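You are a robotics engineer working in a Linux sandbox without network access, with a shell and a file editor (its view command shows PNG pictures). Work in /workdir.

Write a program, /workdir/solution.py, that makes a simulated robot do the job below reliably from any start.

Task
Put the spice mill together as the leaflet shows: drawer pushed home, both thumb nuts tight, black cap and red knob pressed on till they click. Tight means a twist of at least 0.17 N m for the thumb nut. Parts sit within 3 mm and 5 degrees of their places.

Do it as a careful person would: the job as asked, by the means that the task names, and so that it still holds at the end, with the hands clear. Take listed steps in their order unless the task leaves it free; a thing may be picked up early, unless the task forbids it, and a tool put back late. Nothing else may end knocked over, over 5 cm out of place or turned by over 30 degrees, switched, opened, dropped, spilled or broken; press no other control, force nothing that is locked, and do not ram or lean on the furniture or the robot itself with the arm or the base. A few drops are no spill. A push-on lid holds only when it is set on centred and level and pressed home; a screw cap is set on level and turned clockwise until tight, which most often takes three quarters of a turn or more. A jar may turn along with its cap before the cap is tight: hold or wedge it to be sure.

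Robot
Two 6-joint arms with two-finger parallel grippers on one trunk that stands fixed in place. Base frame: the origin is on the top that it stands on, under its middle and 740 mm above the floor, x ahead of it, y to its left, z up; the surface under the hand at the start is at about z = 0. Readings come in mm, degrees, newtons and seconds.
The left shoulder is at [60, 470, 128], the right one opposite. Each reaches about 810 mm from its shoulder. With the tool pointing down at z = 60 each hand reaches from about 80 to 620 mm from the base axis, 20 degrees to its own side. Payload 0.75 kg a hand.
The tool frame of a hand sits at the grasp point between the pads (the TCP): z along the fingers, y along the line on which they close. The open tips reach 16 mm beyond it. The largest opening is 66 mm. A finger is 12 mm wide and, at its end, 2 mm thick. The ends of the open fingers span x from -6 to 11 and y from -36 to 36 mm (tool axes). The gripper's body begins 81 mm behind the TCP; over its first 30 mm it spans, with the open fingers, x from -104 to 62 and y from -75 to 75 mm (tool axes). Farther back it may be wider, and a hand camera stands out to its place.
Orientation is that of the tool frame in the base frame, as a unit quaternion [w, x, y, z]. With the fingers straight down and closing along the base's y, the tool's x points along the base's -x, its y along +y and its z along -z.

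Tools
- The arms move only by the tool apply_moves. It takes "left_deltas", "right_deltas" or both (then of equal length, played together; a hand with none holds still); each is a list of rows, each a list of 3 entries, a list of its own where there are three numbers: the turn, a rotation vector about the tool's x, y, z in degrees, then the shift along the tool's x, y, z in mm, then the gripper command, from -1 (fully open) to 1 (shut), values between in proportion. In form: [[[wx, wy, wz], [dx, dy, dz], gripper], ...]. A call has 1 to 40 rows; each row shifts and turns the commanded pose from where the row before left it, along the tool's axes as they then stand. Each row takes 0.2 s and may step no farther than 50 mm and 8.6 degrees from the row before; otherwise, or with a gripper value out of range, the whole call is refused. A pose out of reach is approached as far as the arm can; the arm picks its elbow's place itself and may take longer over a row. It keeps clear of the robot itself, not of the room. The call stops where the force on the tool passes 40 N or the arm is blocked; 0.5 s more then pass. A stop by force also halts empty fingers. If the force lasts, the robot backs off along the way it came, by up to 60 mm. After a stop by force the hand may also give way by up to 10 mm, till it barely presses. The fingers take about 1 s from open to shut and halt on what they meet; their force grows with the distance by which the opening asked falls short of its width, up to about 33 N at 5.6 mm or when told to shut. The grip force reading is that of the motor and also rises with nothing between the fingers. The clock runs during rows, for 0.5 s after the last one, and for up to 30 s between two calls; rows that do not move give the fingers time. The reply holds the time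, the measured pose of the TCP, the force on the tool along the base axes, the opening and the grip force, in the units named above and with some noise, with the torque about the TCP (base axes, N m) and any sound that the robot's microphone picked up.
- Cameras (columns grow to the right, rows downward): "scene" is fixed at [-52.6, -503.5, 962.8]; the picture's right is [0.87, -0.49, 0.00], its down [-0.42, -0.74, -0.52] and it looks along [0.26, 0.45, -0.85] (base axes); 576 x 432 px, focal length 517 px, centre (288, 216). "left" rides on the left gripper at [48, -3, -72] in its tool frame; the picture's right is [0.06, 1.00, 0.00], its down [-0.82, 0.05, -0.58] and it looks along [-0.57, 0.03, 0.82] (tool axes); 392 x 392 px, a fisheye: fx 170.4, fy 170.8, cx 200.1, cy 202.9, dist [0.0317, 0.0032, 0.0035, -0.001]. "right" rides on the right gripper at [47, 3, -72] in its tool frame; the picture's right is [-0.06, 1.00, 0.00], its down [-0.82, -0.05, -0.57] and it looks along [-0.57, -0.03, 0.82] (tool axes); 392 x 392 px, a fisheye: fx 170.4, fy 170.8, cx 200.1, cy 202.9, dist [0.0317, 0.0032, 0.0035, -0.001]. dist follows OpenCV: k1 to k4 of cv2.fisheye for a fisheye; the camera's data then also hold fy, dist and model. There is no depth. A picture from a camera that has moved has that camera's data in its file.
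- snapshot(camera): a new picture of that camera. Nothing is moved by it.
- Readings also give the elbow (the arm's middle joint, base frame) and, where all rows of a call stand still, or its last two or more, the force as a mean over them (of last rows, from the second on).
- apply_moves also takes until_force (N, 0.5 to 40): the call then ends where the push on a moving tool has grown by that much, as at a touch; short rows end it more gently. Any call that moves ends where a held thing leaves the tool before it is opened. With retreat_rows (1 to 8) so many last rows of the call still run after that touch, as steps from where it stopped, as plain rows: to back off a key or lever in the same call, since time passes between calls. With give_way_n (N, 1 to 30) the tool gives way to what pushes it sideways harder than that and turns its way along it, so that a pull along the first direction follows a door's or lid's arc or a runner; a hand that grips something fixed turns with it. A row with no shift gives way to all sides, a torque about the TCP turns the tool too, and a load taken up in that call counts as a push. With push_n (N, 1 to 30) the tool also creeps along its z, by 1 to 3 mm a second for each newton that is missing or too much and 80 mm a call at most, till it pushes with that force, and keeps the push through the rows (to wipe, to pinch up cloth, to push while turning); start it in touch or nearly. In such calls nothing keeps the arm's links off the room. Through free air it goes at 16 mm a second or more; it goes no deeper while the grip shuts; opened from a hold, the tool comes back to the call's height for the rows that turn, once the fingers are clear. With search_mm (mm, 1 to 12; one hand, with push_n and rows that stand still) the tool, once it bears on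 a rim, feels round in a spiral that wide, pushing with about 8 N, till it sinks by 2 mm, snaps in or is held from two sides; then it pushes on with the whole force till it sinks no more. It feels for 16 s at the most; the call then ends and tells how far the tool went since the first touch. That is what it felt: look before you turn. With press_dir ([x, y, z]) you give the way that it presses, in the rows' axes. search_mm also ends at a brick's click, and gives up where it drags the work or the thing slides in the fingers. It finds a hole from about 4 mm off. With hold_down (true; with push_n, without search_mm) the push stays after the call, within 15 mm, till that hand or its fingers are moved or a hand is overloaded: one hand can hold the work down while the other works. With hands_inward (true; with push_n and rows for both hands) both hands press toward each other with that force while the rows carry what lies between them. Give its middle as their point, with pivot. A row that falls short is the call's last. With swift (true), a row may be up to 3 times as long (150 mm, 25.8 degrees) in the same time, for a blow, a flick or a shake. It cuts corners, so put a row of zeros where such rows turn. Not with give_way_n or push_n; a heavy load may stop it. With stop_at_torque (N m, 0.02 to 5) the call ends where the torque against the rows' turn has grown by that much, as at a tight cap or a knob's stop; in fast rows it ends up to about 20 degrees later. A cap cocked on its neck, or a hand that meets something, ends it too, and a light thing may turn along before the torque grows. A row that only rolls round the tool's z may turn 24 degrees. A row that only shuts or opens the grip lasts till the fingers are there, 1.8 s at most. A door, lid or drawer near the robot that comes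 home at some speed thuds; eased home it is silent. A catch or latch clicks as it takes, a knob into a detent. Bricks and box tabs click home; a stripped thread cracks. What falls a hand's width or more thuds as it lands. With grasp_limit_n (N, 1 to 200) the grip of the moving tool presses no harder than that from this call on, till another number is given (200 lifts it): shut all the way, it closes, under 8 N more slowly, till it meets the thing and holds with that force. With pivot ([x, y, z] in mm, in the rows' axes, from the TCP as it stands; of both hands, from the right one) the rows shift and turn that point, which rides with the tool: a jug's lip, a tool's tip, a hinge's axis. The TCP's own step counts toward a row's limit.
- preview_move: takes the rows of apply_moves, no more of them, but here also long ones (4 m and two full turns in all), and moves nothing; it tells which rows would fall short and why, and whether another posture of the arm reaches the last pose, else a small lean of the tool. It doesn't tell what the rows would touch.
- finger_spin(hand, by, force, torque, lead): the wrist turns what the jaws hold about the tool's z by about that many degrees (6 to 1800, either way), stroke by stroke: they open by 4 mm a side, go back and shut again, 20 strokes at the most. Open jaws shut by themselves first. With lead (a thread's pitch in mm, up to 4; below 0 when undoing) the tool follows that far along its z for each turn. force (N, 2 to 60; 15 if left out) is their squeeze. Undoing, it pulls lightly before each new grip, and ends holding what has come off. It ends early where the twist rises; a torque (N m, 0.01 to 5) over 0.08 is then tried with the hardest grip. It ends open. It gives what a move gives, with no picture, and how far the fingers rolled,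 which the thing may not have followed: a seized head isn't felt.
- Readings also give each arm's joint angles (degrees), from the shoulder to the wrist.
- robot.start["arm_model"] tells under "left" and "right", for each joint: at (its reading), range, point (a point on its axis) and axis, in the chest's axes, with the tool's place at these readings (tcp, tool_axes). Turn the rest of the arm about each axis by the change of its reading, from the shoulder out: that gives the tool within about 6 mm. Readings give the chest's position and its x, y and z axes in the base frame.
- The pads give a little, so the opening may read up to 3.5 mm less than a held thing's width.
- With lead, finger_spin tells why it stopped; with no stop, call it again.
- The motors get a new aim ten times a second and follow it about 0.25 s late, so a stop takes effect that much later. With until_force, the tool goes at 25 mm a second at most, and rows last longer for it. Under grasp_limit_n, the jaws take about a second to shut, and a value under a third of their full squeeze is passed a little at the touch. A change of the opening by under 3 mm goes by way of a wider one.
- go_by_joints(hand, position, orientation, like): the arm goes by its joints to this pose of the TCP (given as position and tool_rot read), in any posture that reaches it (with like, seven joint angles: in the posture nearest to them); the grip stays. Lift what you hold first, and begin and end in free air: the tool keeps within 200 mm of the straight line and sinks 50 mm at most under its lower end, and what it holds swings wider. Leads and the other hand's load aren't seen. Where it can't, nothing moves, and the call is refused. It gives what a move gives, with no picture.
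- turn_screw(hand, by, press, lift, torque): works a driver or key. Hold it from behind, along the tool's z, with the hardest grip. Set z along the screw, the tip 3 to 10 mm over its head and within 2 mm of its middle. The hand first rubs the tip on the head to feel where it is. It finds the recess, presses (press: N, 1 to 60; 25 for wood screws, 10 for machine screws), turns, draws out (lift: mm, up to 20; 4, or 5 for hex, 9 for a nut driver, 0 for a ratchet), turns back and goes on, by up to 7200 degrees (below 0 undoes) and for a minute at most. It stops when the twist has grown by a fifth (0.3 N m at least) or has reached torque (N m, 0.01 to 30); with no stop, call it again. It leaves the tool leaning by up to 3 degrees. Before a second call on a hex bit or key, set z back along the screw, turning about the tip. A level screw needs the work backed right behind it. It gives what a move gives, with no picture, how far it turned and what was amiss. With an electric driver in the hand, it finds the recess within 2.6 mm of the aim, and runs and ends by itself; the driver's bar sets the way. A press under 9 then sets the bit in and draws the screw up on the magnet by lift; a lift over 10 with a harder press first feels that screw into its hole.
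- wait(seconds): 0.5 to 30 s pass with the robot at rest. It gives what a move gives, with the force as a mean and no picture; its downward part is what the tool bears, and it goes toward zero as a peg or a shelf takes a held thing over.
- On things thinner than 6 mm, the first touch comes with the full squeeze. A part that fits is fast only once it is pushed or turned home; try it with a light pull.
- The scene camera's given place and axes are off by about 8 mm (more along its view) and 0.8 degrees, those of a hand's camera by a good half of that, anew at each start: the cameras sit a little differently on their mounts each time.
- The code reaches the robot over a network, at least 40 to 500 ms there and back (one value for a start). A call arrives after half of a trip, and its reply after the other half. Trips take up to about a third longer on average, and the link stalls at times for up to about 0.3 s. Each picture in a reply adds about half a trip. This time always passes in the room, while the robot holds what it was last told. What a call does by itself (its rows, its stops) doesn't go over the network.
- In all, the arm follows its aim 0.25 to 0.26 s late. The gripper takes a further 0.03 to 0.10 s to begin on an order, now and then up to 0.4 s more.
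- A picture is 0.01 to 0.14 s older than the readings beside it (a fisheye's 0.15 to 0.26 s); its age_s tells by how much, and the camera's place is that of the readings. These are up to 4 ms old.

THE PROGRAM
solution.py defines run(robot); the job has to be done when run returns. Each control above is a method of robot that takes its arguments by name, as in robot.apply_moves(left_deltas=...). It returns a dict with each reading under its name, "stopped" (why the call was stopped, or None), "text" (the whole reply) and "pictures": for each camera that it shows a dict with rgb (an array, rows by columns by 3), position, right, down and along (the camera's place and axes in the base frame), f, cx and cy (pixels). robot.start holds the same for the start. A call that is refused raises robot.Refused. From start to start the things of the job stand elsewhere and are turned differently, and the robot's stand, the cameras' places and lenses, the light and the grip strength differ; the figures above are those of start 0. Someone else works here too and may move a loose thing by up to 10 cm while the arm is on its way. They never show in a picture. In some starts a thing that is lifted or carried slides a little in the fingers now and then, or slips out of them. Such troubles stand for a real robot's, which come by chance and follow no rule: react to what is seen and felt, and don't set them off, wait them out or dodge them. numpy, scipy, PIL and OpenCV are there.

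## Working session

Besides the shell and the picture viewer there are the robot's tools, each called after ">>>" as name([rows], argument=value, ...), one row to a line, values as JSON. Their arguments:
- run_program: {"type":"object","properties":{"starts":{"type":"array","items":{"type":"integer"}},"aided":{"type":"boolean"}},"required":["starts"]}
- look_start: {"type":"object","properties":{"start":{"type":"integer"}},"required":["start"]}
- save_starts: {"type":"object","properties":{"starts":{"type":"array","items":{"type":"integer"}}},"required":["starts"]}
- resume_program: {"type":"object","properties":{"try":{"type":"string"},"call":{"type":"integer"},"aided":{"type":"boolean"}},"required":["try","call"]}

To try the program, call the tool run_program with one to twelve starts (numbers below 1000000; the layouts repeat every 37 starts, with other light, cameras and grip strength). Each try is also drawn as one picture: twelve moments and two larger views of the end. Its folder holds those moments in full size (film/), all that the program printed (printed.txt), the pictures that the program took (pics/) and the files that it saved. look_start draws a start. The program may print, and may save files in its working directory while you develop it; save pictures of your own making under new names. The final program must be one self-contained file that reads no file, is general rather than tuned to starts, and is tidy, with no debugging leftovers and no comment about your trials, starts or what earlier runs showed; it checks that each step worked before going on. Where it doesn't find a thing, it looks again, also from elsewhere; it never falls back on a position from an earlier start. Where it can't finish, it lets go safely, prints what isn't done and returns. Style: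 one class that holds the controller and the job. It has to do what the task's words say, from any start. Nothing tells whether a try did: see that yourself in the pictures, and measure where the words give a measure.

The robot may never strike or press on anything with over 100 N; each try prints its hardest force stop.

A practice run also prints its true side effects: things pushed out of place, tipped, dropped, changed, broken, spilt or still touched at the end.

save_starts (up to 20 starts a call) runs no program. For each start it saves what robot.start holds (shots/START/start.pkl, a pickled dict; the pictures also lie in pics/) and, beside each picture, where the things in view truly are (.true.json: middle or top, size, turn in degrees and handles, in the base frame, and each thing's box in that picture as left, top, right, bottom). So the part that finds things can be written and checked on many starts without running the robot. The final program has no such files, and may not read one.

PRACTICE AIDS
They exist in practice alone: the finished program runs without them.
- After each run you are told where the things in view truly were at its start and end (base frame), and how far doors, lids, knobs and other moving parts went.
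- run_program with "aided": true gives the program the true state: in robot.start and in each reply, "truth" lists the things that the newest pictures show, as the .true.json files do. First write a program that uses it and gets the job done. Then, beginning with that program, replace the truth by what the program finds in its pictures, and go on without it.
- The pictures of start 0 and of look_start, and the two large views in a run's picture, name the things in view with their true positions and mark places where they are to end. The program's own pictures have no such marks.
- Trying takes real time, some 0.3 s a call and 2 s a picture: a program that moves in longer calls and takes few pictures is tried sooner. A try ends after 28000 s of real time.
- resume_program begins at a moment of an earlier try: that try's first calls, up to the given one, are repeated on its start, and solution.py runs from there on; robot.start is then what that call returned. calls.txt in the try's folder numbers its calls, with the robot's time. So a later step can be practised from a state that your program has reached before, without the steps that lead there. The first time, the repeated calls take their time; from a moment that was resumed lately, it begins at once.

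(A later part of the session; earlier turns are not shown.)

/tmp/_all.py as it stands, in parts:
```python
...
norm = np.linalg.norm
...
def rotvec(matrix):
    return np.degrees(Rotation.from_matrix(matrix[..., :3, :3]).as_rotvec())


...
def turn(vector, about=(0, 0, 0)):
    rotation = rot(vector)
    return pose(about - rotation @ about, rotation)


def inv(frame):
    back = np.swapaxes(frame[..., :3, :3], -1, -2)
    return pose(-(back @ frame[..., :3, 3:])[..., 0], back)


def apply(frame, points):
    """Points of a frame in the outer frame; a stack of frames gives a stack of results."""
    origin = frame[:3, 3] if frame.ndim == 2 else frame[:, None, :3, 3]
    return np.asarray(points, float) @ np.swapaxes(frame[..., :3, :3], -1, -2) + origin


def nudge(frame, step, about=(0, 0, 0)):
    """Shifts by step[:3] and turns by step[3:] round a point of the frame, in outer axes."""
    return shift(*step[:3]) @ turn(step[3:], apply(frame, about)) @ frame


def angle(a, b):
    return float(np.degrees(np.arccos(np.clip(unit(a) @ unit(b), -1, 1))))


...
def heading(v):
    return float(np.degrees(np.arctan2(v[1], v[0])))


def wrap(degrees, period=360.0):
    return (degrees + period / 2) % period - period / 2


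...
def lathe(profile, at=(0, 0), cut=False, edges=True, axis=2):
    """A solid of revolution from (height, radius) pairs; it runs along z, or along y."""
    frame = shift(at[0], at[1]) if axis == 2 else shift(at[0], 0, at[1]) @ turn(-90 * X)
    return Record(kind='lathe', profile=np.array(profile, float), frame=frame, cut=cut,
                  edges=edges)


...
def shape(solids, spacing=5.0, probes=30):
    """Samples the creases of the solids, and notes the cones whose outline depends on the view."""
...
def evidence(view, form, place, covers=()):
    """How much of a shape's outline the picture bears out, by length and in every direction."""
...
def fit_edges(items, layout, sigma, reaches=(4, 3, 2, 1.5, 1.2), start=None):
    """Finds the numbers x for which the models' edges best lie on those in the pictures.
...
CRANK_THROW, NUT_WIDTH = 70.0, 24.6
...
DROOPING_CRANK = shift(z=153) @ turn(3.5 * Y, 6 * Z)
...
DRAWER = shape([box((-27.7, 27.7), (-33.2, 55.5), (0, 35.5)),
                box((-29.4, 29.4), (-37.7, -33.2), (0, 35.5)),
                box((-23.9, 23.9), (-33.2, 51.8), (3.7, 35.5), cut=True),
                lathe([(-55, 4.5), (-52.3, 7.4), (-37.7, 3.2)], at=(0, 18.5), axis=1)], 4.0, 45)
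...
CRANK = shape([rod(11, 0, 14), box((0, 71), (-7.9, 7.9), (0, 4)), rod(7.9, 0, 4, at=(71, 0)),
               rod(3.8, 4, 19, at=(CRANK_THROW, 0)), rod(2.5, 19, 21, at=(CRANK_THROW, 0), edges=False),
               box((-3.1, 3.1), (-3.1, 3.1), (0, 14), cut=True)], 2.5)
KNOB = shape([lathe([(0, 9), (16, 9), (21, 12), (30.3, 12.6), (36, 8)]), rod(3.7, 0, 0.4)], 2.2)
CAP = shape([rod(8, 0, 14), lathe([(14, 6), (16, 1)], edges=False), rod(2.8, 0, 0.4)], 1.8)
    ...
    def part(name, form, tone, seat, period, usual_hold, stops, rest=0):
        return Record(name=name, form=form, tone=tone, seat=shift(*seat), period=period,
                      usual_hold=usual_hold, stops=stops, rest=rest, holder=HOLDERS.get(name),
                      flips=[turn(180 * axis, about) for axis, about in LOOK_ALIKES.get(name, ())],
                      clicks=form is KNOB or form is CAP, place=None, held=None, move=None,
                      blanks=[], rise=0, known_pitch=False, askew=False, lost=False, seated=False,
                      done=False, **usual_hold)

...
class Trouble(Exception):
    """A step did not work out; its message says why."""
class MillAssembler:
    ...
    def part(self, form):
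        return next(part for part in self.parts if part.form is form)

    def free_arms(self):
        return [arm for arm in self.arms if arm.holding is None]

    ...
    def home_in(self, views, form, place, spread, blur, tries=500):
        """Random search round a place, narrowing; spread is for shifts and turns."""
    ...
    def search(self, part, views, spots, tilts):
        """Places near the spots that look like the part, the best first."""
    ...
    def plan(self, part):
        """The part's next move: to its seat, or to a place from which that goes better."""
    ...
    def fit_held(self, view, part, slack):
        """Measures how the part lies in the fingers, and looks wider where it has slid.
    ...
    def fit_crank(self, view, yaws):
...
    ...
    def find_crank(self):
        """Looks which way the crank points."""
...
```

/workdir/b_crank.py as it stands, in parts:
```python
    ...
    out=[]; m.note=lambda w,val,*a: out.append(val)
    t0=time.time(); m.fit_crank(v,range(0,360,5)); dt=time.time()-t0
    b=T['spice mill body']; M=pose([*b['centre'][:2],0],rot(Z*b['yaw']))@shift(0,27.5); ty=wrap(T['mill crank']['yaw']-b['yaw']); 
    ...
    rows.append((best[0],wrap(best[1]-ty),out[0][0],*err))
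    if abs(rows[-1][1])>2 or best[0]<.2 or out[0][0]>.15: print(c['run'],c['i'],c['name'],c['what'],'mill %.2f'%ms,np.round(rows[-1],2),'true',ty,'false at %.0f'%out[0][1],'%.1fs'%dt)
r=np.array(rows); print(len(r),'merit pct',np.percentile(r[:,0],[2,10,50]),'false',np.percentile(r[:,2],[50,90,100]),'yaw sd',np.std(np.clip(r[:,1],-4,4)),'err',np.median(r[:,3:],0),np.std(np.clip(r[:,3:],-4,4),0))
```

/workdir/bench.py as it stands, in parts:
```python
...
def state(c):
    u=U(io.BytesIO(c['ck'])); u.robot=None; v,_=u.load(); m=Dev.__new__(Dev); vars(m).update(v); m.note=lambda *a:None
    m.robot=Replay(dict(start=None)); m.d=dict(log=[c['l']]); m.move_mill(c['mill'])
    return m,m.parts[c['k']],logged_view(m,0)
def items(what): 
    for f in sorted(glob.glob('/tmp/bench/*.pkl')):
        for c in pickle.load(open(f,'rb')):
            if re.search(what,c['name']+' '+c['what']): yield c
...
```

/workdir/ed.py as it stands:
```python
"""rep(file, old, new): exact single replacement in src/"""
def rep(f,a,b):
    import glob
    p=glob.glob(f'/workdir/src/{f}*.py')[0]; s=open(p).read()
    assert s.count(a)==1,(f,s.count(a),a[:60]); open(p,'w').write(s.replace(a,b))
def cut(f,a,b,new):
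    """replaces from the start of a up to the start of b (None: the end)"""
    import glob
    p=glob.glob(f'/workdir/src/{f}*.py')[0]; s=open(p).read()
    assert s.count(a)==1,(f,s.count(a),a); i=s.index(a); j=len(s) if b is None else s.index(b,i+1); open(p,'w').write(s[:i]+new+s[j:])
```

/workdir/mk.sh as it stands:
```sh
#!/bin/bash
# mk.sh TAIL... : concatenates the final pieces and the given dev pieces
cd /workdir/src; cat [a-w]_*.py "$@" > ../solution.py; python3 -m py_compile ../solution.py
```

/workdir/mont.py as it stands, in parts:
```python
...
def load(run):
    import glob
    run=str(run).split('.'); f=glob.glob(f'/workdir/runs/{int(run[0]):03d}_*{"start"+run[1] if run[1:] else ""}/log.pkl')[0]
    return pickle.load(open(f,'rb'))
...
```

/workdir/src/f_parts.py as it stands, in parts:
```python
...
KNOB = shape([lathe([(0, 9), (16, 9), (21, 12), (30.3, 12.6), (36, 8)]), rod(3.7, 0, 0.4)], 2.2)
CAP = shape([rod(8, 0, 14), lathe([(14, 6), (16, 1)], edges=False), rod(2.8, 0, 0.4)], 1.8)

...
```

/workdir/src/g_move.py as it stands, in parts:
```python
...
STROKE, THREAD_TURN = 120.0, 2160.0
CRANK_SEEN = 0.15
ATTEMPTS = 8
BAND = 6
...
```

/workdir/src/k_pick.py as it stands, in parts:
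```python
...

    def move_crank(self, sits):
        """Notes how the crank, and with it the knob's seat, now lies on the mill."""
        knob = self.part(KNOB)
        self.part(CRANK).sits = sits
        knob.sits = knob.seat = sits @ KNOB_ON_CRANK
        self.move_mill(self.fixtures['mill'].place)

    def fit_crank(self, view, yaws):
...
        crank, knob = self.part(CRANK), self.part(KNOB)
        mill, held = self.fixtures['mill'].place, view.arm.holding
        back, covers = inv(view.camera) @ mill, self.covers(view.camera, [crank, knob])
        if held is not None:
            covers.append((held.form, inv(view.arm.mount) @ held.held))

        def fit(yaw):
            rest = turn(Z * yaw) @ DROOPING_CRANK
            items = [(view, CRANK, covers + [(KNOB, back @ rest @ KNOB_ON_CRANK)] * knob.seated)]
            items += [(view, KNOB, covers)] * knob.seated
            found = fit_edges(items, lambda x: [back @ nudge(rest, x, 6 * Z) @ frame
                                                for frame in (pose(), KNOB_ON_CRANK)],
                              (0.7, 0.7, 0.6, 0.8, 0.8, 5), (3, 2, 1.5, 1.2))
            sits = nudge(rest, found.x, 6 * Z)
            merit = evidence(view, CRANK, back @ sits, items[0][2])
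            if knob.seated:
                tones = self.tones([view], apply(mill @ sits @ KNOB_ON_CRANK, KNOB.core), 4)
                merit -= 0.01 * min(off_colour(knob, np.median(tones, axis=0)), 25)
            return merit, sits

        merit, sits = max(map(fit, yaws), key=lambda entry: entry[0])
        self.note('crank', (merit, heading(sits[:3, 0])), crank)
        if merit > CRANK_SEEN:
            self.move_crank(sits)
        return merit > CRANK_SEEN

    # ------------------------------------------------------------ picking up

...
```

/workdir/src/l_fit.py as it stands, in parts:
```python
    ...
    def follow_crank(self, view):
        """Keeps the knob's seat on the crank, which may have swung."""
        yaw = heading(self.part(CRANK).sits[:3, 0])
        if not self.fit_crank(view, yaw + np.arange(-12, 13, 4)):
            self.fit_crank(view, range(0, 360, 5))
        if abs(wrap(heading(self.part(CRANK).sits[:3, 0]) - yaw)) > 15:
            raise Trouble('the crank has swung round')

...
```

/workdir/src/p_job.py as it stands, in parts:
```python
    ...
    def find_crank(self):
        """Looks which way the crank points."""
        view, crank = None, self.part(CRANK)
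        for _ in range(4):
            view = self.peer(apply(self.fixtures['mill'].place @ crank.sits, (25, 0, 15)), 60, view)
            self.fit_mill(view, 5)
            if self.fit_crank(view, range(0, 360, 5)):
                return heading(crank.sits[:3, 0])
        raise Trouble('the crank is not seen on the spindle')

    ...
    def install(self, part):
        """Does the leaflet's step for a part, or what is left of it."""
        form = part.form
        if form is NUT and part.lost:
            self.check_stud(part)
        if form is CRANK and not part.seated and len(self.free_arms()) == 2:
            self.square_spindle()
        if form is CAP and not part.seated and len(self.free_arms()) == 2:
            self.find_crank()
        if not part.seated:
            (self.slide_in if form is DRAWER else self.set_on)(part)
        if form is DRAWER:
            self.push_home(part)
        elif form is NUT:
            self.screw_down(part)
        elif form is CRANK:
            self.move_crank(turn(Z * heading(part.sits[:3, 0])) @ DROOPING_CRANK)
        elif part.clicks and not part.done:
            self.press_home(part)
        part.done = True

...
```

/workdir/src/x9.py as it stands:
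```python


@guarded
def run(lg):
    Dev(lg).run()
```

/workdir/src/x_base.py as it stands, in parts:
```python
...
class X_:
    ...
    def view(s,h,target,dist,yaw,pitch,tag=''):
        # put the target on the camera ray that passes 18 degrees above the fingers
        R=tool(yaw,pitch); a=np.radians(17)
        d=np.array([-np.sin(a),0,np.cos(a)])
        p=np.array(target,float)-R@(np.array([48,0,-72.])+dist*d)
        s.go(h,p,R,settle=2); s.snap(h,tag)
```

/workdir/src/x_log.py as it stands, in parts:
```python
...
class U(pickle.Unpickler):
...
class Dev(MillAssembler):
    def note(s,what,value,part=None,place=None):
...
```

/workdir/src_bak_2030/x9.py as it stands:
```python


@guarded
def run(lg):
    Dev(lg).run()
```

View /workdir/v/a.png

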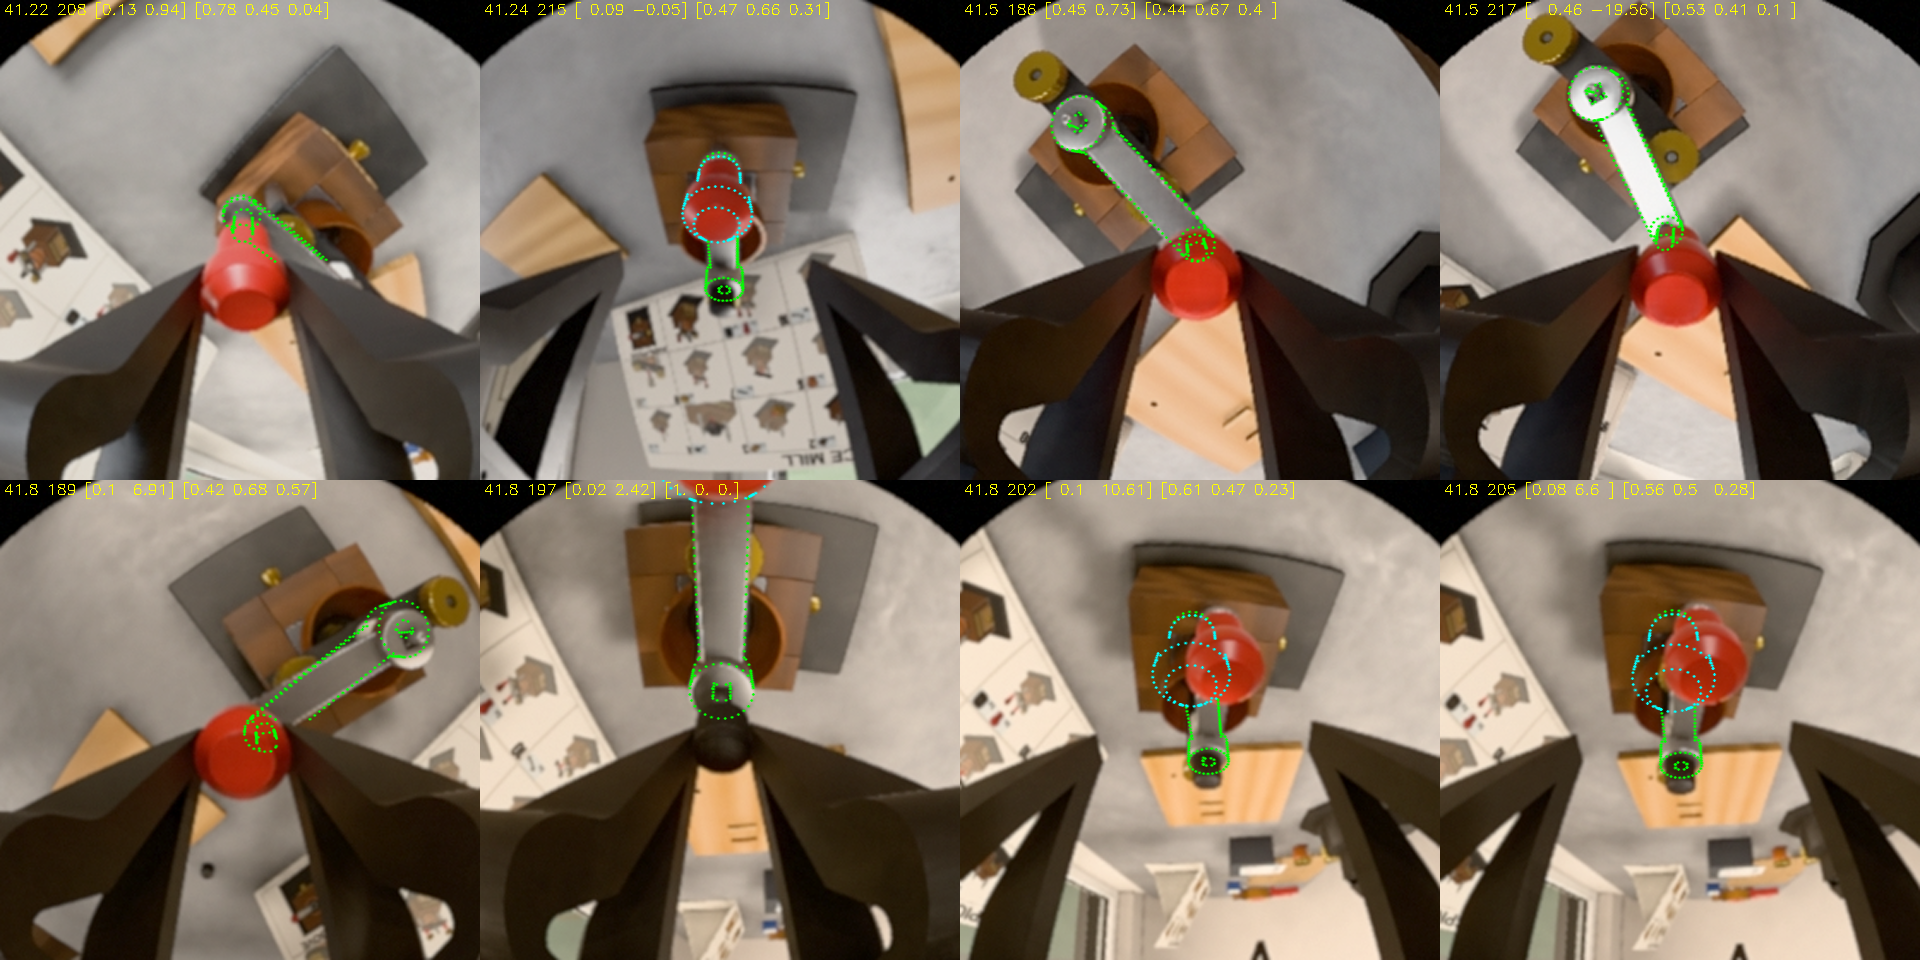

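```bash
cd /workdir && cat > /tmp/e.py <<'EOF'
from ed import *
cut('k_',"        crank, knob = self.part(CRANK), self.part(KNOB)\n        mill, held =","        merit, sits = max(map(fit",'''        crank, knob = self.part(CRANK), self.part(KNOB)
        mill, held = self.fixtures['mill'].place, view.arm.holding
        form = CRANK_WITH_KNOB if knob.seated else CRANK
        back, covers = inv(view.camera), self.covers(view.camera, [crank, knob])
        if held is not None:
            covers.append((held.form, inv(view.arm.mount) @ held.held))

        def fit(yaw):
            rest, hub = mill @ turn(Z * yaw) @ DROOPING_CRANK, 6 * Z
            guess, _ = self.home_in([view], form, rest, np.array([1.5, 1.5, .7, .4, .4, 3]), 2.0, 120)
            start = np.r_[apply(guess, hub) - apply(rest, hub), rotvec(guess @ inv(rest))]
            found = fit_edges([(view, form, covers)], lambda x: [back @ nudge(rest, x, hub)],
                              (1.5, 1.5, 0.7, 0.8, 0.8, 8), (3, 2, 1.5, 1.2), start)
            place = nudge(rest, found.x, hub)
            merit = evidence(view, form, back @ place, covers) + found.score - 0.002 * found.oddness
            return merit, inv(mill) @ place

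''')
rep('f_',"CAP = shape(","CRANK_WITH_KNOB = shape(CRANK.solids[:3] + [lathe([(4, 9), (20, 9), (25, 12), (34.3, 12.6), (40, 8)],\n                                                  at=(CRANK_THROW, 0))], 2.5)\nCAP = shape(")
EOF
PYTHONPATH=. python3 /tmp/e.py && sed -i 's/range(0,360,5)/range(0,360,8)/g; s/best\[0\]<.2 or out\[0\]\[0\]>.15/best[0]<.45 or out[0][0]>best[0]-.1/; s/abs(rows\[-1\]\[1\])>2 /abs(rows[-1][1])>2.6 /' b_crank.py && sed -i 's/^rows=\[\]/rows=[]; MillAssembler.fit_crank.__globals__["CRANK_SEEN"]=-1/' b_crank.py && timeout 570 python3 b_crank.py '41|39' 2>&1 | tail -n 40
```

```text
41.12 189 red knob measure mill 0.37 [ 0.39  1.08  0.17  0.3   0.87 -0.3 ] true -1.0 false at -74 0.6s
41.22 207 red knob measure mill 0.30 [ 0.42 -1.09  0.09 -0.92 -0.11  0.5 ] true 1.0 false at 92 0.5s
41.22 208 red knob measure mill 0.28 [ 0.34 -0.73  0.09 -0.8   0.1   0.19] true 1.0 false at 62 0.5s
41.22 209 red knob measure mill 0.29 [ 0.37 -0.72  0.1  -1.8   0.31  0.43] true 1.0 false at 63 0.5s
41.22 210 red knob measure mill 0.28 [ 0.42 -0.43  0.08 -1.98 -0.06 -0.27] true 1.0 false at -48 0.5s
41.22 211 red knob measure mill 0.30 [ 0.38  2.18  0.08 -0.61  0.83 -0.4 ] true -2.0 false at 25 0.5s
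41.5 193 red knob measure mill 0.36 [ 0.69  2.98  0.49 -0.04 -0.02 -1.73] true -16.0 false at -100 0.9s
41.5 194 red knob measure mill 0.37 [ 0.65  3.    0.51 -0.29 -0.01 -1.72] true -16.0 false at -91 0.9s
41.5 196 red knob measure mill 0.36 [ 0.62  2.73  0.52 -0.16 -0.01 -1.64] true -16.0 false at -92 0.9s
41.5 198 red knob inspect mill 0.32 [  0.4  -58.     0.4  -25.57 -22.41  -0.94] true -22.0 false at -81 0.9s
41.5 199 red knob inspect mill 0.31 [ 0.38  4.17  0.19 -0.44 -2.01 -0.85] true -22.0 false at -71 0.9s
41.5 200 red knob inspect mill 0.30 [ 0.57  0.    0.52 -1.74  0.63 -0.32] true -22.0 false at 137 0.9s
41.5 217 red knob measure mill 0.32 [ 0.86  2.64  0.5  -0.41 -1.28 -0.21] true -22.0 false at 170 0.9s
41.5 219 red knob measure mill 0.32 [ 0.85  2.61  0.49 -0.37 -1.01 -0.01] true -22.0 false at 171 0.9s
41.5 221 red knob measure mill 0.31 [ 0.72  3.38  0.48 -0.87 -0.38 -0.54] true -23.0 false at 156 1.0s
41.8 205 crank inspect mill 0.29 [ 0.44 -0.41  0.28  2.28  1.04 -0.56] true -1.0 false at -85 1.0s
88 merit pct [0.38 0.45 0.71] false [0.35 0.52 0.57] yaw sd 1.3202509995995133 err [-0.33 -0.09  0.63] [1.23 1.15 1.27]
```

```bash
cd /workdir && cat > /tmp/e.py <<'EOF'
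from ed import *
rep('k_','''    def fit_crank(self, view, yaws):
        """Measures where the crank points, from each of these headings; says whether it is seen."""''',
'''    def fit_crank(self, view):
        """Measures where the crank points; says whether the picture makes that clear."""''')
cut('k_',"        merit, sits = max(map(fit","    # ------------------------------------------------------------ picking up",'''        fits = [fit(self.crank_heading() + yaw) for yaw in (-4, 0, 4, *range(0, 360, 8))]
        merit, sits = max(fits, key=lambda entry: entry[0])
        rival = max(other for other, place in fits if angle(place[:3, 0], sits[:3, 0]) > 25)
        clear = merit > max(rival + 0.08, 0.3)
        self.note('crank', (merit, rival, heading(sits[:3, 0])), crank)
        if clear:
            self.move_crank(sits)
        return clear

''')
rep('k_',"    def move_crank(","""    def crank_heading(self):
        return heading(apply(self.part(CRANK).sits, CRANK_THROW * X))

    def move_crank(""")
rep('g_',"CRANK_SEEN = 0.15\n","")
cut('l_',"        yaw = heading(self.part(CRANK).sits[:3, 0])\n        if not","            raise Trouble('the crank has swung",'''        yaw = self.crank_heading()
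        if self.fit_crank(view) and abs(wrap(self.crank_heading() - yaw)) > 15:
''')
rep('p_',"""            if self.fit_crank(view, range(0, 360, 5)):
                return heading(crank.sits[:3, 0])
""","""            if self.fit_crank(view):
                return self.crank_heading()
""")
rep('p_',"self.move_crank(turn(Z * heading(part.sits[:3, 0])) @ DROOPING_CRANK)","self.move_crank(turn(Z * self.crank_heading()) @ DROOPING_CRANK)")
rep('p_',"""        if form is CAP and not part.seated and len(self.free_arms()) == 2:
            self.find_crank()
""","""        if form is CAP and len(self.free_arms()) == 2:
            with suppress(Trouble):
                self.find_crank()
""")
EOF
PYTHONPATH=. python3 /tmp/e.py && cat > b_held.py <<'EOF'
from bench import *
"""fit_held from the logged previous estimate: lateral error at the first alignments"""
import collections
R=collections.defaultdict(list); prev=None
for c in items('(drawer|burr|hopper|bridge|nut|spacer|crank|knob|cap) (held|measure)'):
    if not re.match(sys.argv[1],c['run']): continue
    l=c['l']; H=l['mount']@l['shapes'][-1][1]
    if c['what']=='measure' and prev is not None and prev[0]==(c['run'],c['name']):
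        m,p,v=state(c); v.arm.holding=p; p.place=None; p.usual_fit=prev[2]; p.known_pitch=p.form is not DRAWER; p.askew=False
        M=l['camera']@[q for k,q in l['shapes'] if k=='MILL'][0]; out=[]
        for cov in (0,1):
            p.held=prev[1].copy()
            if not cov: m.covers=lambda *a:[]
            else: del m.covers
            w=[]; m.note=lambda *a:w.append(a)
            s=m.fit_held(v,p,1.0); est=apply(inv(M)@l['camera']@inv(l['mount'])@p.held,p.form.middle)
            tr=min((np.array(a.split(),float) for a in re.findall(r'true\[(.*?)\]',c['line'])),key=lambda e:norm(e-est),default=None)
            if tr is not None: out+= [s,min(norm((est-tr)[:2]),6),min(abs(est-tr)[2],6),len(w)]
        if out: R[c['name']].append(out)
        prev=(prev[0],H,prev[2])
    else: prev=((c['run'],c['name']),H,float(re.search(r'(held|measure) (\S+)',c['line'])[2]))
for k,r in R.items(): print(k.ljust(10),len(r),np.mean(r,0))
EOF
timeout 570 python3 b_held.py '41' 2>&1 | tail -n 14
```

```text
drawer     33 [0.36 2.96 0.97 0.   0.38 3.   1.02 0.  ]
ring burr  33 [0.31 0.89 0.84 0.   0.31 0.89 0.84 0.  ]
hopper     35 [0.36 1.83 1.17 0.51 0.38 1.83 1.17 0.46]
bridge     45 [0.44 1.3  0.88 0.13 0.46 1.3  0.89 0.07]
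thumb nut  61 [0.37 1.6  1.45 0.26 0.37 1.58 1.44 0.18]
spacer     27 [0.44 2.11 0.83 0.04 0.45 2.1  0.83 0.  ]
crank      29 [0.28 2.88 2.1  0.07 0.28 2.95 2.12 0.03]
red knob   41 [0.4  2.23 1.78 0.29 0.4  2.24 1.7  0.24]
black cap  23 [0.36 2.57 2.77 0.48 0.36 2.62 2.81 0.52]
```

```bash
cd /workdir && ./mk.sh x_log.py x9.py && cat > pl4.py <<'EOF'
from bench import *
"""plans from the logged checkpoints"""
for run in sys.argv[1:]:
    r,s=run.split('.'); o=''
    for k in range(11):
        f=f'runs/{int(r):03d}_start{s}/ck_{k}.pkl'
        if not os.path.exists(f): continue
        u=U(open(f,'rb')); u.robot=None; v,_=u.load(); m=Dev.__new__(Dev); vars(m).update(v); m.note=lambda *a:None; m.whim=0
        p=m.parts[k]
        if k==9: m.move_crank(turn(Z*m.crank_heading())@DROOPING_CRANK)
        try: mv=m.plan(p); g=mv.grasp; o+=f" {p.name.split()[-1]}:{mv.cost:.1f}{mv.arm.name[0]}{'' if mv.final else '*'}{np.degrees(np.arcsin(-g[2,0])):.0f}"+(f"y{heading(-g[:3,0]):.0f}" if k==8 else '')
        except Trouble as t: o+=f' {p.name}:NONE'
    print(run,o)
EOF
python3 pl4.py 41.22 41.5 41.12 41.8 39.26 39.20 38.18
```

```text
41.22  drawer:0.9l10 burr:0.6l-0 spindle:0.2l-0 hopper:0.5l0 bridge:1.1l-0 nut:2.3r-20 nut:28.3r*-52 spacer:6.4r20 crank:3.5r20y150 knob:0.5r-10 cap:3.1r20
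41.5  drawer:0.9l0 burr:1.8l-10 spindle:0.2l-0 hopper:1.0l-10 bridge:0.7l-0 nut:1.4r-10 nut:10.2r*50 spacer:3.4r20 crank:1.1l-10y165 knob:3.8r*-10
41.12  drawer:2.7l0 burr:1.3l-10 spindle:0.2l-0 hopper:0.7l-10 bridge:0.6l0 nut:1.1l-0 nut:1.3l10 spacer:4.0r*-0 crank:4.0r*0y-15 knob:2.7l30 cap:1.3l-10
41.8  drawer:1.7l-0 burr:1.0l-10 spindle:0.9l10 hopper:1.7l20 bridge:1.8l-10 nut:3.8r20 nut:1.3r0 spacer:1.9r20 crank:1.5l10y30 knob:0.5r-10 cap:2.2r20Traceback (most recent call last):
  File "/workdir/pl4.py", line 11, in <module>
    try: mv=m.plan(p); g=mv.grasp; o+=f" {p.name.split()[-1]}:{mv.cost:.1f}{mv.arm.name[0]}{'' if mv.final else '*'}{np.degrees(np.arcsin(-g[2,0])):.0f}"+(f"y{heading(-g[:3,0]):.0f}" if k==8 else '')
            ~~~~~~^^^
  File "/tmp/_all.py", line 1625, in plan
    vars(part).update(part.usual_hold)
                      ^^^^^^^^^^^^^^^
AttributeError: 'types.SimpleNamespace' object has no attribute 'usual_hold'
```

>>> run_program(starts=[27,28,29,30,31,32], aided=true)

```text
start 27: the program ran to its end; ended at 1395 s after 799 calls; force stops 0; side effects: none; picture: runs/042_start27/film.png
truly, at the start (base frame, mm): spice mill body middle [230.0, 57.0, 74.0], turned -55.0 degrees; mill drawer middle [237.0, 225.0, 27.0], turned 91.0 degrees; ring burr middle [76.0, 326.0, 13.0], turned 28.0 degrees; burr spindle middle [315.0, 300.0, 67.0], turned -90.0 degrees; copper hopper middle [327.0, 522.0, 23.0], turned -60.0 degrees; mill bridge middle [255.0, 413.0, 29.0], turned -90.0 degrees; spacer collar middle [107.0, -171.0, 9.0], turned -95.0 degrees; mill crank middle [316.0, -124.0, 21.0], turned -100.0 degrees; thumb nut middle [359.0, -304.0, 7.0], turned -124.0 degrees; thumb nut middle [262.0, -350.0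, 7.0], turned -110.0 degrees; spindle cap middle [246.0, -91.0, 8.0], turned -82.0 degrees; crank knob middle [115.0, -263.0, 18.0], turned -88.0 degrees; spice mill leaflet middle [488.0, 130.0, 133.0], turned -89.0 degrees; mill crank board middle [240.0, -210.0, 5.0], turned -90.0 degrees; mill works board middle [240.0, 370.0, 12.0], turned -90.0 degrees
truly, at the end (base frame, mm): spice mill body middle [231.0, 56.0, 74.0], turned -54.0 degrees; mill drawer middle [240.0, 62.0, 33.0], turned -55.0 degrees; ring burr middle [253.0, 73.0, 80.0], turned 36.0 degrees; burr spindle middle [253.0, 72.0, 117.0], turned -144.0 degrees; copper hopper middle [253.0, 72.0, 104.0], turned -177.0 degrees; mill bridge middle [253.0, 73.0, 131.0], turned -53.0 degrees; spacer collar middle [252.0, 72.0, 144.0], turned 24.0 degrees; mill crank middle [273.0, 44.0, 162.0], turned -54.0 degrees; thumb nut middle [278.0, 38.0, 142.0], turned 112.0 degrees; thumb nut middle [229.0, 106.0, 142.0], turned 154.0 degrees; spindle cap middle [252.0, 72.0, 176.0], turned -56.0 degrees; crank knob middle [294.0, 14.0, 172.0], turned 33.0 degrees; mill works board middle [240.0, 370.0, 12.0], turned -90.0 degrees; label feeder middle [171.0, 670.0, 38.0], turned -90.0 degrees; mill crank board middle [240.0, -210.0, 5.0], turned -90.0 degrees; spice mill leaflet middle [488.0, 130.0, 133.0], turned -89.0 degrees
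truly, parts that move: second window handle turns from 0 (shut) to 90 (open) degrees: 0 at the start, 0 to 0 on the way, 0 at the end
The spice mill is put together.

start 28: the program ran to its end; ended at 1091 s after 703 calls; force stops 0; side effects: none; picture: runs/042_start28/film.png
truly, at the start (base frame, mm): spice mill body middle [228.0, 44.0, 74.0], turned -90.0 degrees; mill drawer middle [212.0, 260.0, 35.0], turned 142.0 degrees; ring burr middle [235.0, 456.0, 17.0], turned 50.0 degrees; burr spindle middle [394.0, 240.0, 67.0], turned -92.0 degrees; copper hopper middle [414.0, 126.0, 23.0], turned 60.0 degrees; mill bridge middle [339.0, 355.0, 29.0], turned -92.0 degrees; spacer collar middle [457.0, -74.0, 9.0], turned 169.0 degrees; mill crank middle [336.0, -253.0, 21.0], turned 105.0 degrees; thumb nut middle [205.0, -232.0, 17.0], turned -154.0 degrees; thumb nut middle [305.0, -347.0, 17.0], turned 34.0 degrees; spindle cap middle [422.0, -343.0, 8.0], turned 15.0 degrees; crank knob middle [419.0, -121.0, 18.0], turned -123.0 degrees; mill crank board middle [285.0, -255.0, 5.0], turned -77.0 degrees; mill works board middle [322.0, 313.0, 12.0], turned -92.0 degrees; spice mill leaflet middle [602.0, 35.0, 133.0], turned -92.0 degrees
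truly, at the end (base frame, mm): spice mill body middle [228.0, 44.0, 74.0], turned -90.0 degrees; mill drawer middle [240.0, 44.0, 33.0], turned -90.0 degrees; ring burr middle [256.0, 43.0, 80.0], turned 0.0 degrees; burr spindle middle [256.0, 43.0, 117.0], turned -178.0 degrees; copper hopper middle [256.0, 43.0, 104.0], turned 167.0 degrees; mill bridge middle [255.0, 43.0, 131.0], turned 90.0 degrees; spacer collar middle [256.0, 43.0, 145.0], turned 116.0 degrees; mill crank middle [257.0, 8.0, 161.0], turned -89.0 degrees; thumb nut middle [256.0, 86.0, 142.0], turned 102.0 degrees; thumb nut middle [255.0, 2.0, 142.0], turned 45.0 degrees; spindle cap middle [256.0, 42.0, 176.0], turned -124.0 degrees; crank knob middle [257.0, -29.0, 171.0], turned -102.0 degrees; mill works board middle [322.0, 313.0, 12.0], turned -92.0 degrees; mill crank board middle [285.0, -255.0, 5.0], turned -77.0 degrees
The spice mill is put together.

start 29: the program ran to its end; ended at 982 s after 580 calls; force stops 2, the hardest at 40 N; side effects: none; picture: runs/042_start29/film.png
truly, at the start (base frame, mm): spice mill body middle [277.0, 33.0, 74.0], turned -11.0 degrees; mill drawer middle [145.0, 236.0, 26.0], turned -170.0 degrees; ring burr middle [362.0, 521.0, 13.0], turned 82.0 degrees; burr spindle middle [365.0, 300.0, 67.0], turned -90.0 degrees; copper hopper middle [339.0, 202.0, 23.0], turned 73.0 degrees; mill bridge middle [305.0, 413.0, 29.0], turned -90.0 degrees; spacer collar middle [291.0, -361.0, 9.0], turned 175.0 degrees; mill crank middle [357.0, -282.0, 21.0], turned -151.0 degrees; thumb nut middle [163.0, 58.0, 7.0], turned 91.0 degrees; thumb nut middle [444.0, -203.0, 7.0], turned 152.0 degrees; spindle cap middle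 [266.0, -161.0, 18.0], turned -166.0 degrees; crank knob middle [184.0, -363.0, 18.0], turned -128.0 degrees; mill crank board middle [290.0, -210.0, 5.0], turned -90.0 degrees; spice mill leaflet middle [540.0, 49.0, 133.0], turned -85.0 degrees; mill works board middle [290.0, 370.0, 12.0], turned -90.0 degrees
truly, at the end (base frame, mm): spice mill body middle [275.0, 39.0, 74.0], turned -15.0 degrees; mill drawer middle [278.0, 50.0, 33.0], turned -14.0 degrees; ring burr middle [283.0, 65.0, 80.0], turned 165.0 degrees; burr spindle middle [283.0, 62.0, 117.0], turned -104.0 degrees; copper hopper middle [283.0, 65.0, 104.0], turned 84.0 degrees; mill bridge middle [253.0, 146.0, 11.0], turned 167.0 degrees; spacer collar middle [291.0, -361.0, 9.0], turned 175.0 degrees; mill crank middle [357.0, -282.0, 21.0], turned -151.0 degrees; thumb nut middle [162.0, 58.0, 7.0], turned 105.0 degrees; thumb nut middle [444.0, -203.0, 7.0], turned 152.0 degrees; spindle cap middle [266.0, -161.0, 18.0], turned -166.0 degrees; crank knob middle [184.0, -363.0, 18.0], turned -128.0 degrees; mill works board middle [290.0, 370.0, 12.0], turned -90.0 degrees; shipping label middle [195.0, 670.0, 75.0], turned -90.0 degrees; label feeder middle [221.0, 670.0, 38.0], turned -90.0 degrees; mill crank board middle [290.0, -210.0, 5.0], turned -90.0 degrees
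truly, parts that move: second window handle turns from 0 (shut) to 90 (open) degrees: 0 at the start, 0 to 0 on the way, 0 at the end
Stopped, because no hand gets a hold of the bridge.
Not done: bridge, thumb nut, thumb nut, spacer, crank, red knob, black cap.

start 30: the program ran to its end; ended at 1448 s after 983 calls; force stops 0; side effects: none; picture: runs/042_start30/film.png
truly, at the start (base frame, mm): spice mill body middle [329.0, 57.0, 74.0], turned -58.0 degrees; mill drawer middle [275.0, 287.0, 35.0], turned -1.0 degrees; ring burr middle [238.0, 459.0, 13.0], turned 3.0 degrees; burr spindle middle [415.0, 242.0, 67.0], turned -87.0 degrees; copper hopper middle [468.0, 451.0, 23.0], turned 163.0 degrees; mill bridge middle [350.0, 352.0, 29.0], turned -87.0 degrees; spacer collar middle [258.0, -119.0, 9.0], turned -101.0 degrees; mill crank middle [460.0, -164.0, 16.0], turned -106.0 degrees; thumb nut middle [179.0, 57.0, 7.0], turned -135.0 degrees; thumb nut middle [477.0, -56.0, 7.0], turned -158.0 degrees; spindle cap middle [204.0, -321.0, 8.0], turned -93.0 degrees; crank knob middle [394.0, -98.0, 18.0], turned 130.0 degrees; mill works board middle [337.0, 308.0, 12.0], turned -87.0 degrees; spice mill leaflet middle [605.0, 30.0, 133.0], turned -90.0 degrees; mill crank board middle [371.0, -272.0, 5.0], turned -85.0 degrees
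truly, at the end (base frame, mm): spice mill body middle [329.0, 57.0, 74.0], turned -58.0 degrees; mill drawer middle [339.0, 63.0, 33.0], turned -58.0 degrees; ring burr middle [353.0, 71.0, 80.0], turned 122.0 degrees; burr spindle middle [354.0, 71.0, 117.0], turned 120.0 degrees; copper hopper middle [352.0, 71.0, 104.0], turned 76.0 degrees; mill bridge middle [354.0, 71.0, 131.0], turned -58.0 degrees; spacer collar middle [354.0, 71.0, 144.0], turned -72.0 degrees; mill crank middle [372.0, 40.0, 161.0], turned -59.0 degrees; thumb nut middle [330.0, 107.0, 142.0], turned 130.0 degrees; thumb nut middle [375.0, 35.0, 142.0], turned 109.0 degrees; spindle cap middle [355.0, 70.0, 176.0], turned 144.0 degrees; crank knob middle [391.0, 9.0, 172.0], turned 58.0 degrees; mill works board middle [337.0, 308.0, 12.0], turned -87.0 degrees; mill crank board middle [371.0, -272.0, 5.0], turned -85.0 degrees
The spice mill is put together.

start 31: the program ran to its end; ended at 1320 s after 831 calls; force stops 0; side effects: none; picture: runs/042_start31/film.png
truly, at the start (base frame, mm): spice mill body middle [315.0, 58.0, 74.0], turned 162.0 degrees; mill drawer middle [290.0, 466.0, 29.0], turned 0.0 degrees; ring burr middle [176.0, 386.0, 13.0], turned 7.0 degrees; burr spindle middle [415.0, 250.0, 67.0], turned -90.0 degrees; copper hopper middle [238.0, 253.0, 40.0], turned -92.0 degrees; mill bridge middle [355.0, 363.0, 29.0], turned -90.0 degrees; spacer collar middle [263.0, -129.0, 9.0], turned 105.0 degrees; mill crank middle [366.0, -323.0, 21.0], turned -12.0 degrees; thumb nut middle [208.0, -111.0, 7.0], turned 155.0 degrees; thumb nut middle [345.0, -383.0, 7.0], turned -79.0 degrees; spindle cap middle [314.0, -120.0, 8.0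], turned -22.0 degrees; crank knob middle [439.0, -86.0, 18.0], turned 1.0 degrees; mill crank board middle [340.0, -260.0, 5.0], turned -90.0 degrees; spice mill leaflet middle [590.0, 67.0, 133.0], turned -91.0 degrees; mill works board middle [340.0, 320.0, 12.0], turned -90.0 degrees
truly, at the end (base frame, mm): spice mill body middle [314.0, 57.0, 74.0], turned 162.0 degrees; mill drawer middle [311.0, 46.0, 33.0], turned 163.0 degrees; ring burr middle [306.0, 31.0, 80.0], turned -107.0 degrees; burr spindle middle [305.0, 31.0, 117.0], turned 76.0 degrees; copper hopper middle [307.0, 31.0, 104.0], turned -77.0 degrees; mill bridge middle [306.0, 31.0, 131.0], turned 163.0 degrees; spacer collar middle [305.0, 31.0, 145.0], turned 143.0 degrees; mill crank middle [272.0, 41.0, 161.0], turned 164.0 degrees; thumb nut middle [346.0, 19.0, 142.0], turned -177.0 degrees; thumb nut middle [266.0, 44.0, 142.0], turned 154.0 degrees; spindle cap middle [304.0, 31.0, 176.0], turned 22.0 degrees; crank knob middle [236.0, 51.0, 171.0], turned 44.0 degrees; shipping label middle [245.0, 620.0, 75.0], turned -90.0 degrees; label feeder middle [271.0, 620.0, 38.0], turned -90.0 degrees; mill works board middle [340.0, 320.0, 12.0], turned -90.0 degrees; mill crank board middle [340.0, -260.0, 5.0], turned -90.0 degrees
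The spice mill is put together.

start 32: the program ran to its end; ended at 1212 s after 748 calls; force stops 0; side effects: none; picture: runs/042_start32/film.png
truly, at the start (base frame, mm): spice mill body middle [360.0, 9.0, 74.0], turned 177.0 degrees; mill drawer middle [137.0, 246.0, 27.0], turned -125.0 degrees; ring burr middle [289.0, 203.0, 13.0], turned 37.0 degrees; burr spindle middle [365.0, 300.0, 67.0], turned -90.0 degrees; copper hopper middle [200.0, 471.0, 40.0], turned -53.0 degrees; mill bridge middle [305.0, 413.0, 29.0], turned -90.0 degrees; spacer collar middle [411.0, -330.0, 9.0], turned -81.0 degrees; mill crank middle [164.0, -123.0, 11.0], turned 81.0 degrees; thumb nut middle [238.0, 60.0, 7.0], turned -113.0 degrees; thumb nut middle [310.0, -335.0, 7.0], turned 179.0 degrees; spindle cap middle [257.0, 14.0, 8.0], turned 48.0 degrees; crank knob middle [163.0, -206.0, 18.0], turned -168.0 degrees; shipping label middle [195.0, 670.0, 75.0], turned -90.0 degrees; label feeder middle [221.0, 670.0, 38.0], turned -90.0 degrees; mill crank board middle [306.0, -204.0, 5.0], turned -89.0 degrees; marmalade jar middle [70.0, 725.0, 26.0], turned -90.0 degrees
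truly, at the end (base frame, mm): spice mill body middle [360.0, 9.0, 74.0], turned 177.0 degrees; mill drawer middle [359.0, -2.0, 33.0], turned 176.0 degrees; ring burr middle [358.0, -18.0, 80.0], turned -3.0 degrees; burr spindle middle [357.0, -18.0, 117.0], turned -90.0 degrees; copper hopper middle [358.0, -19.0, 104.0], turned 108.0 degrees; mill bridge middle [357.0, -18.0, 131.0], turned 177.0 degrees; spacer collar middle [357.0, -17.0, 145.0], turned -155.0 degrees; mill crank middle [322.0, -16.0, 161.0], turned 178.0 degrees; thumb nut middle [400.0, -20.0, 142.0], turned -137.0 degrees; thumb nut middle [316.0, -16.0, 142.0], turned 88.0 degrees; spindle cap middle [356.0, -17.0, 176.0], turned 91.0 degrees; crank knob middle [285.0, -15.0, 171.0], turned 133.0 degrees; mill works board middle [290.0, 370.0, 12.0], turned -90.0 degrees; shipping label middle [195.0, 670.0, 75.0], turned -90.0 degrees; label feeder middle [221.0, 670.0, 38.0], turned -90.0 degrees; mill crank board middle [306.0, -204.0, 5.0], turned -89.0 degrees
The spice mill is put together.
```

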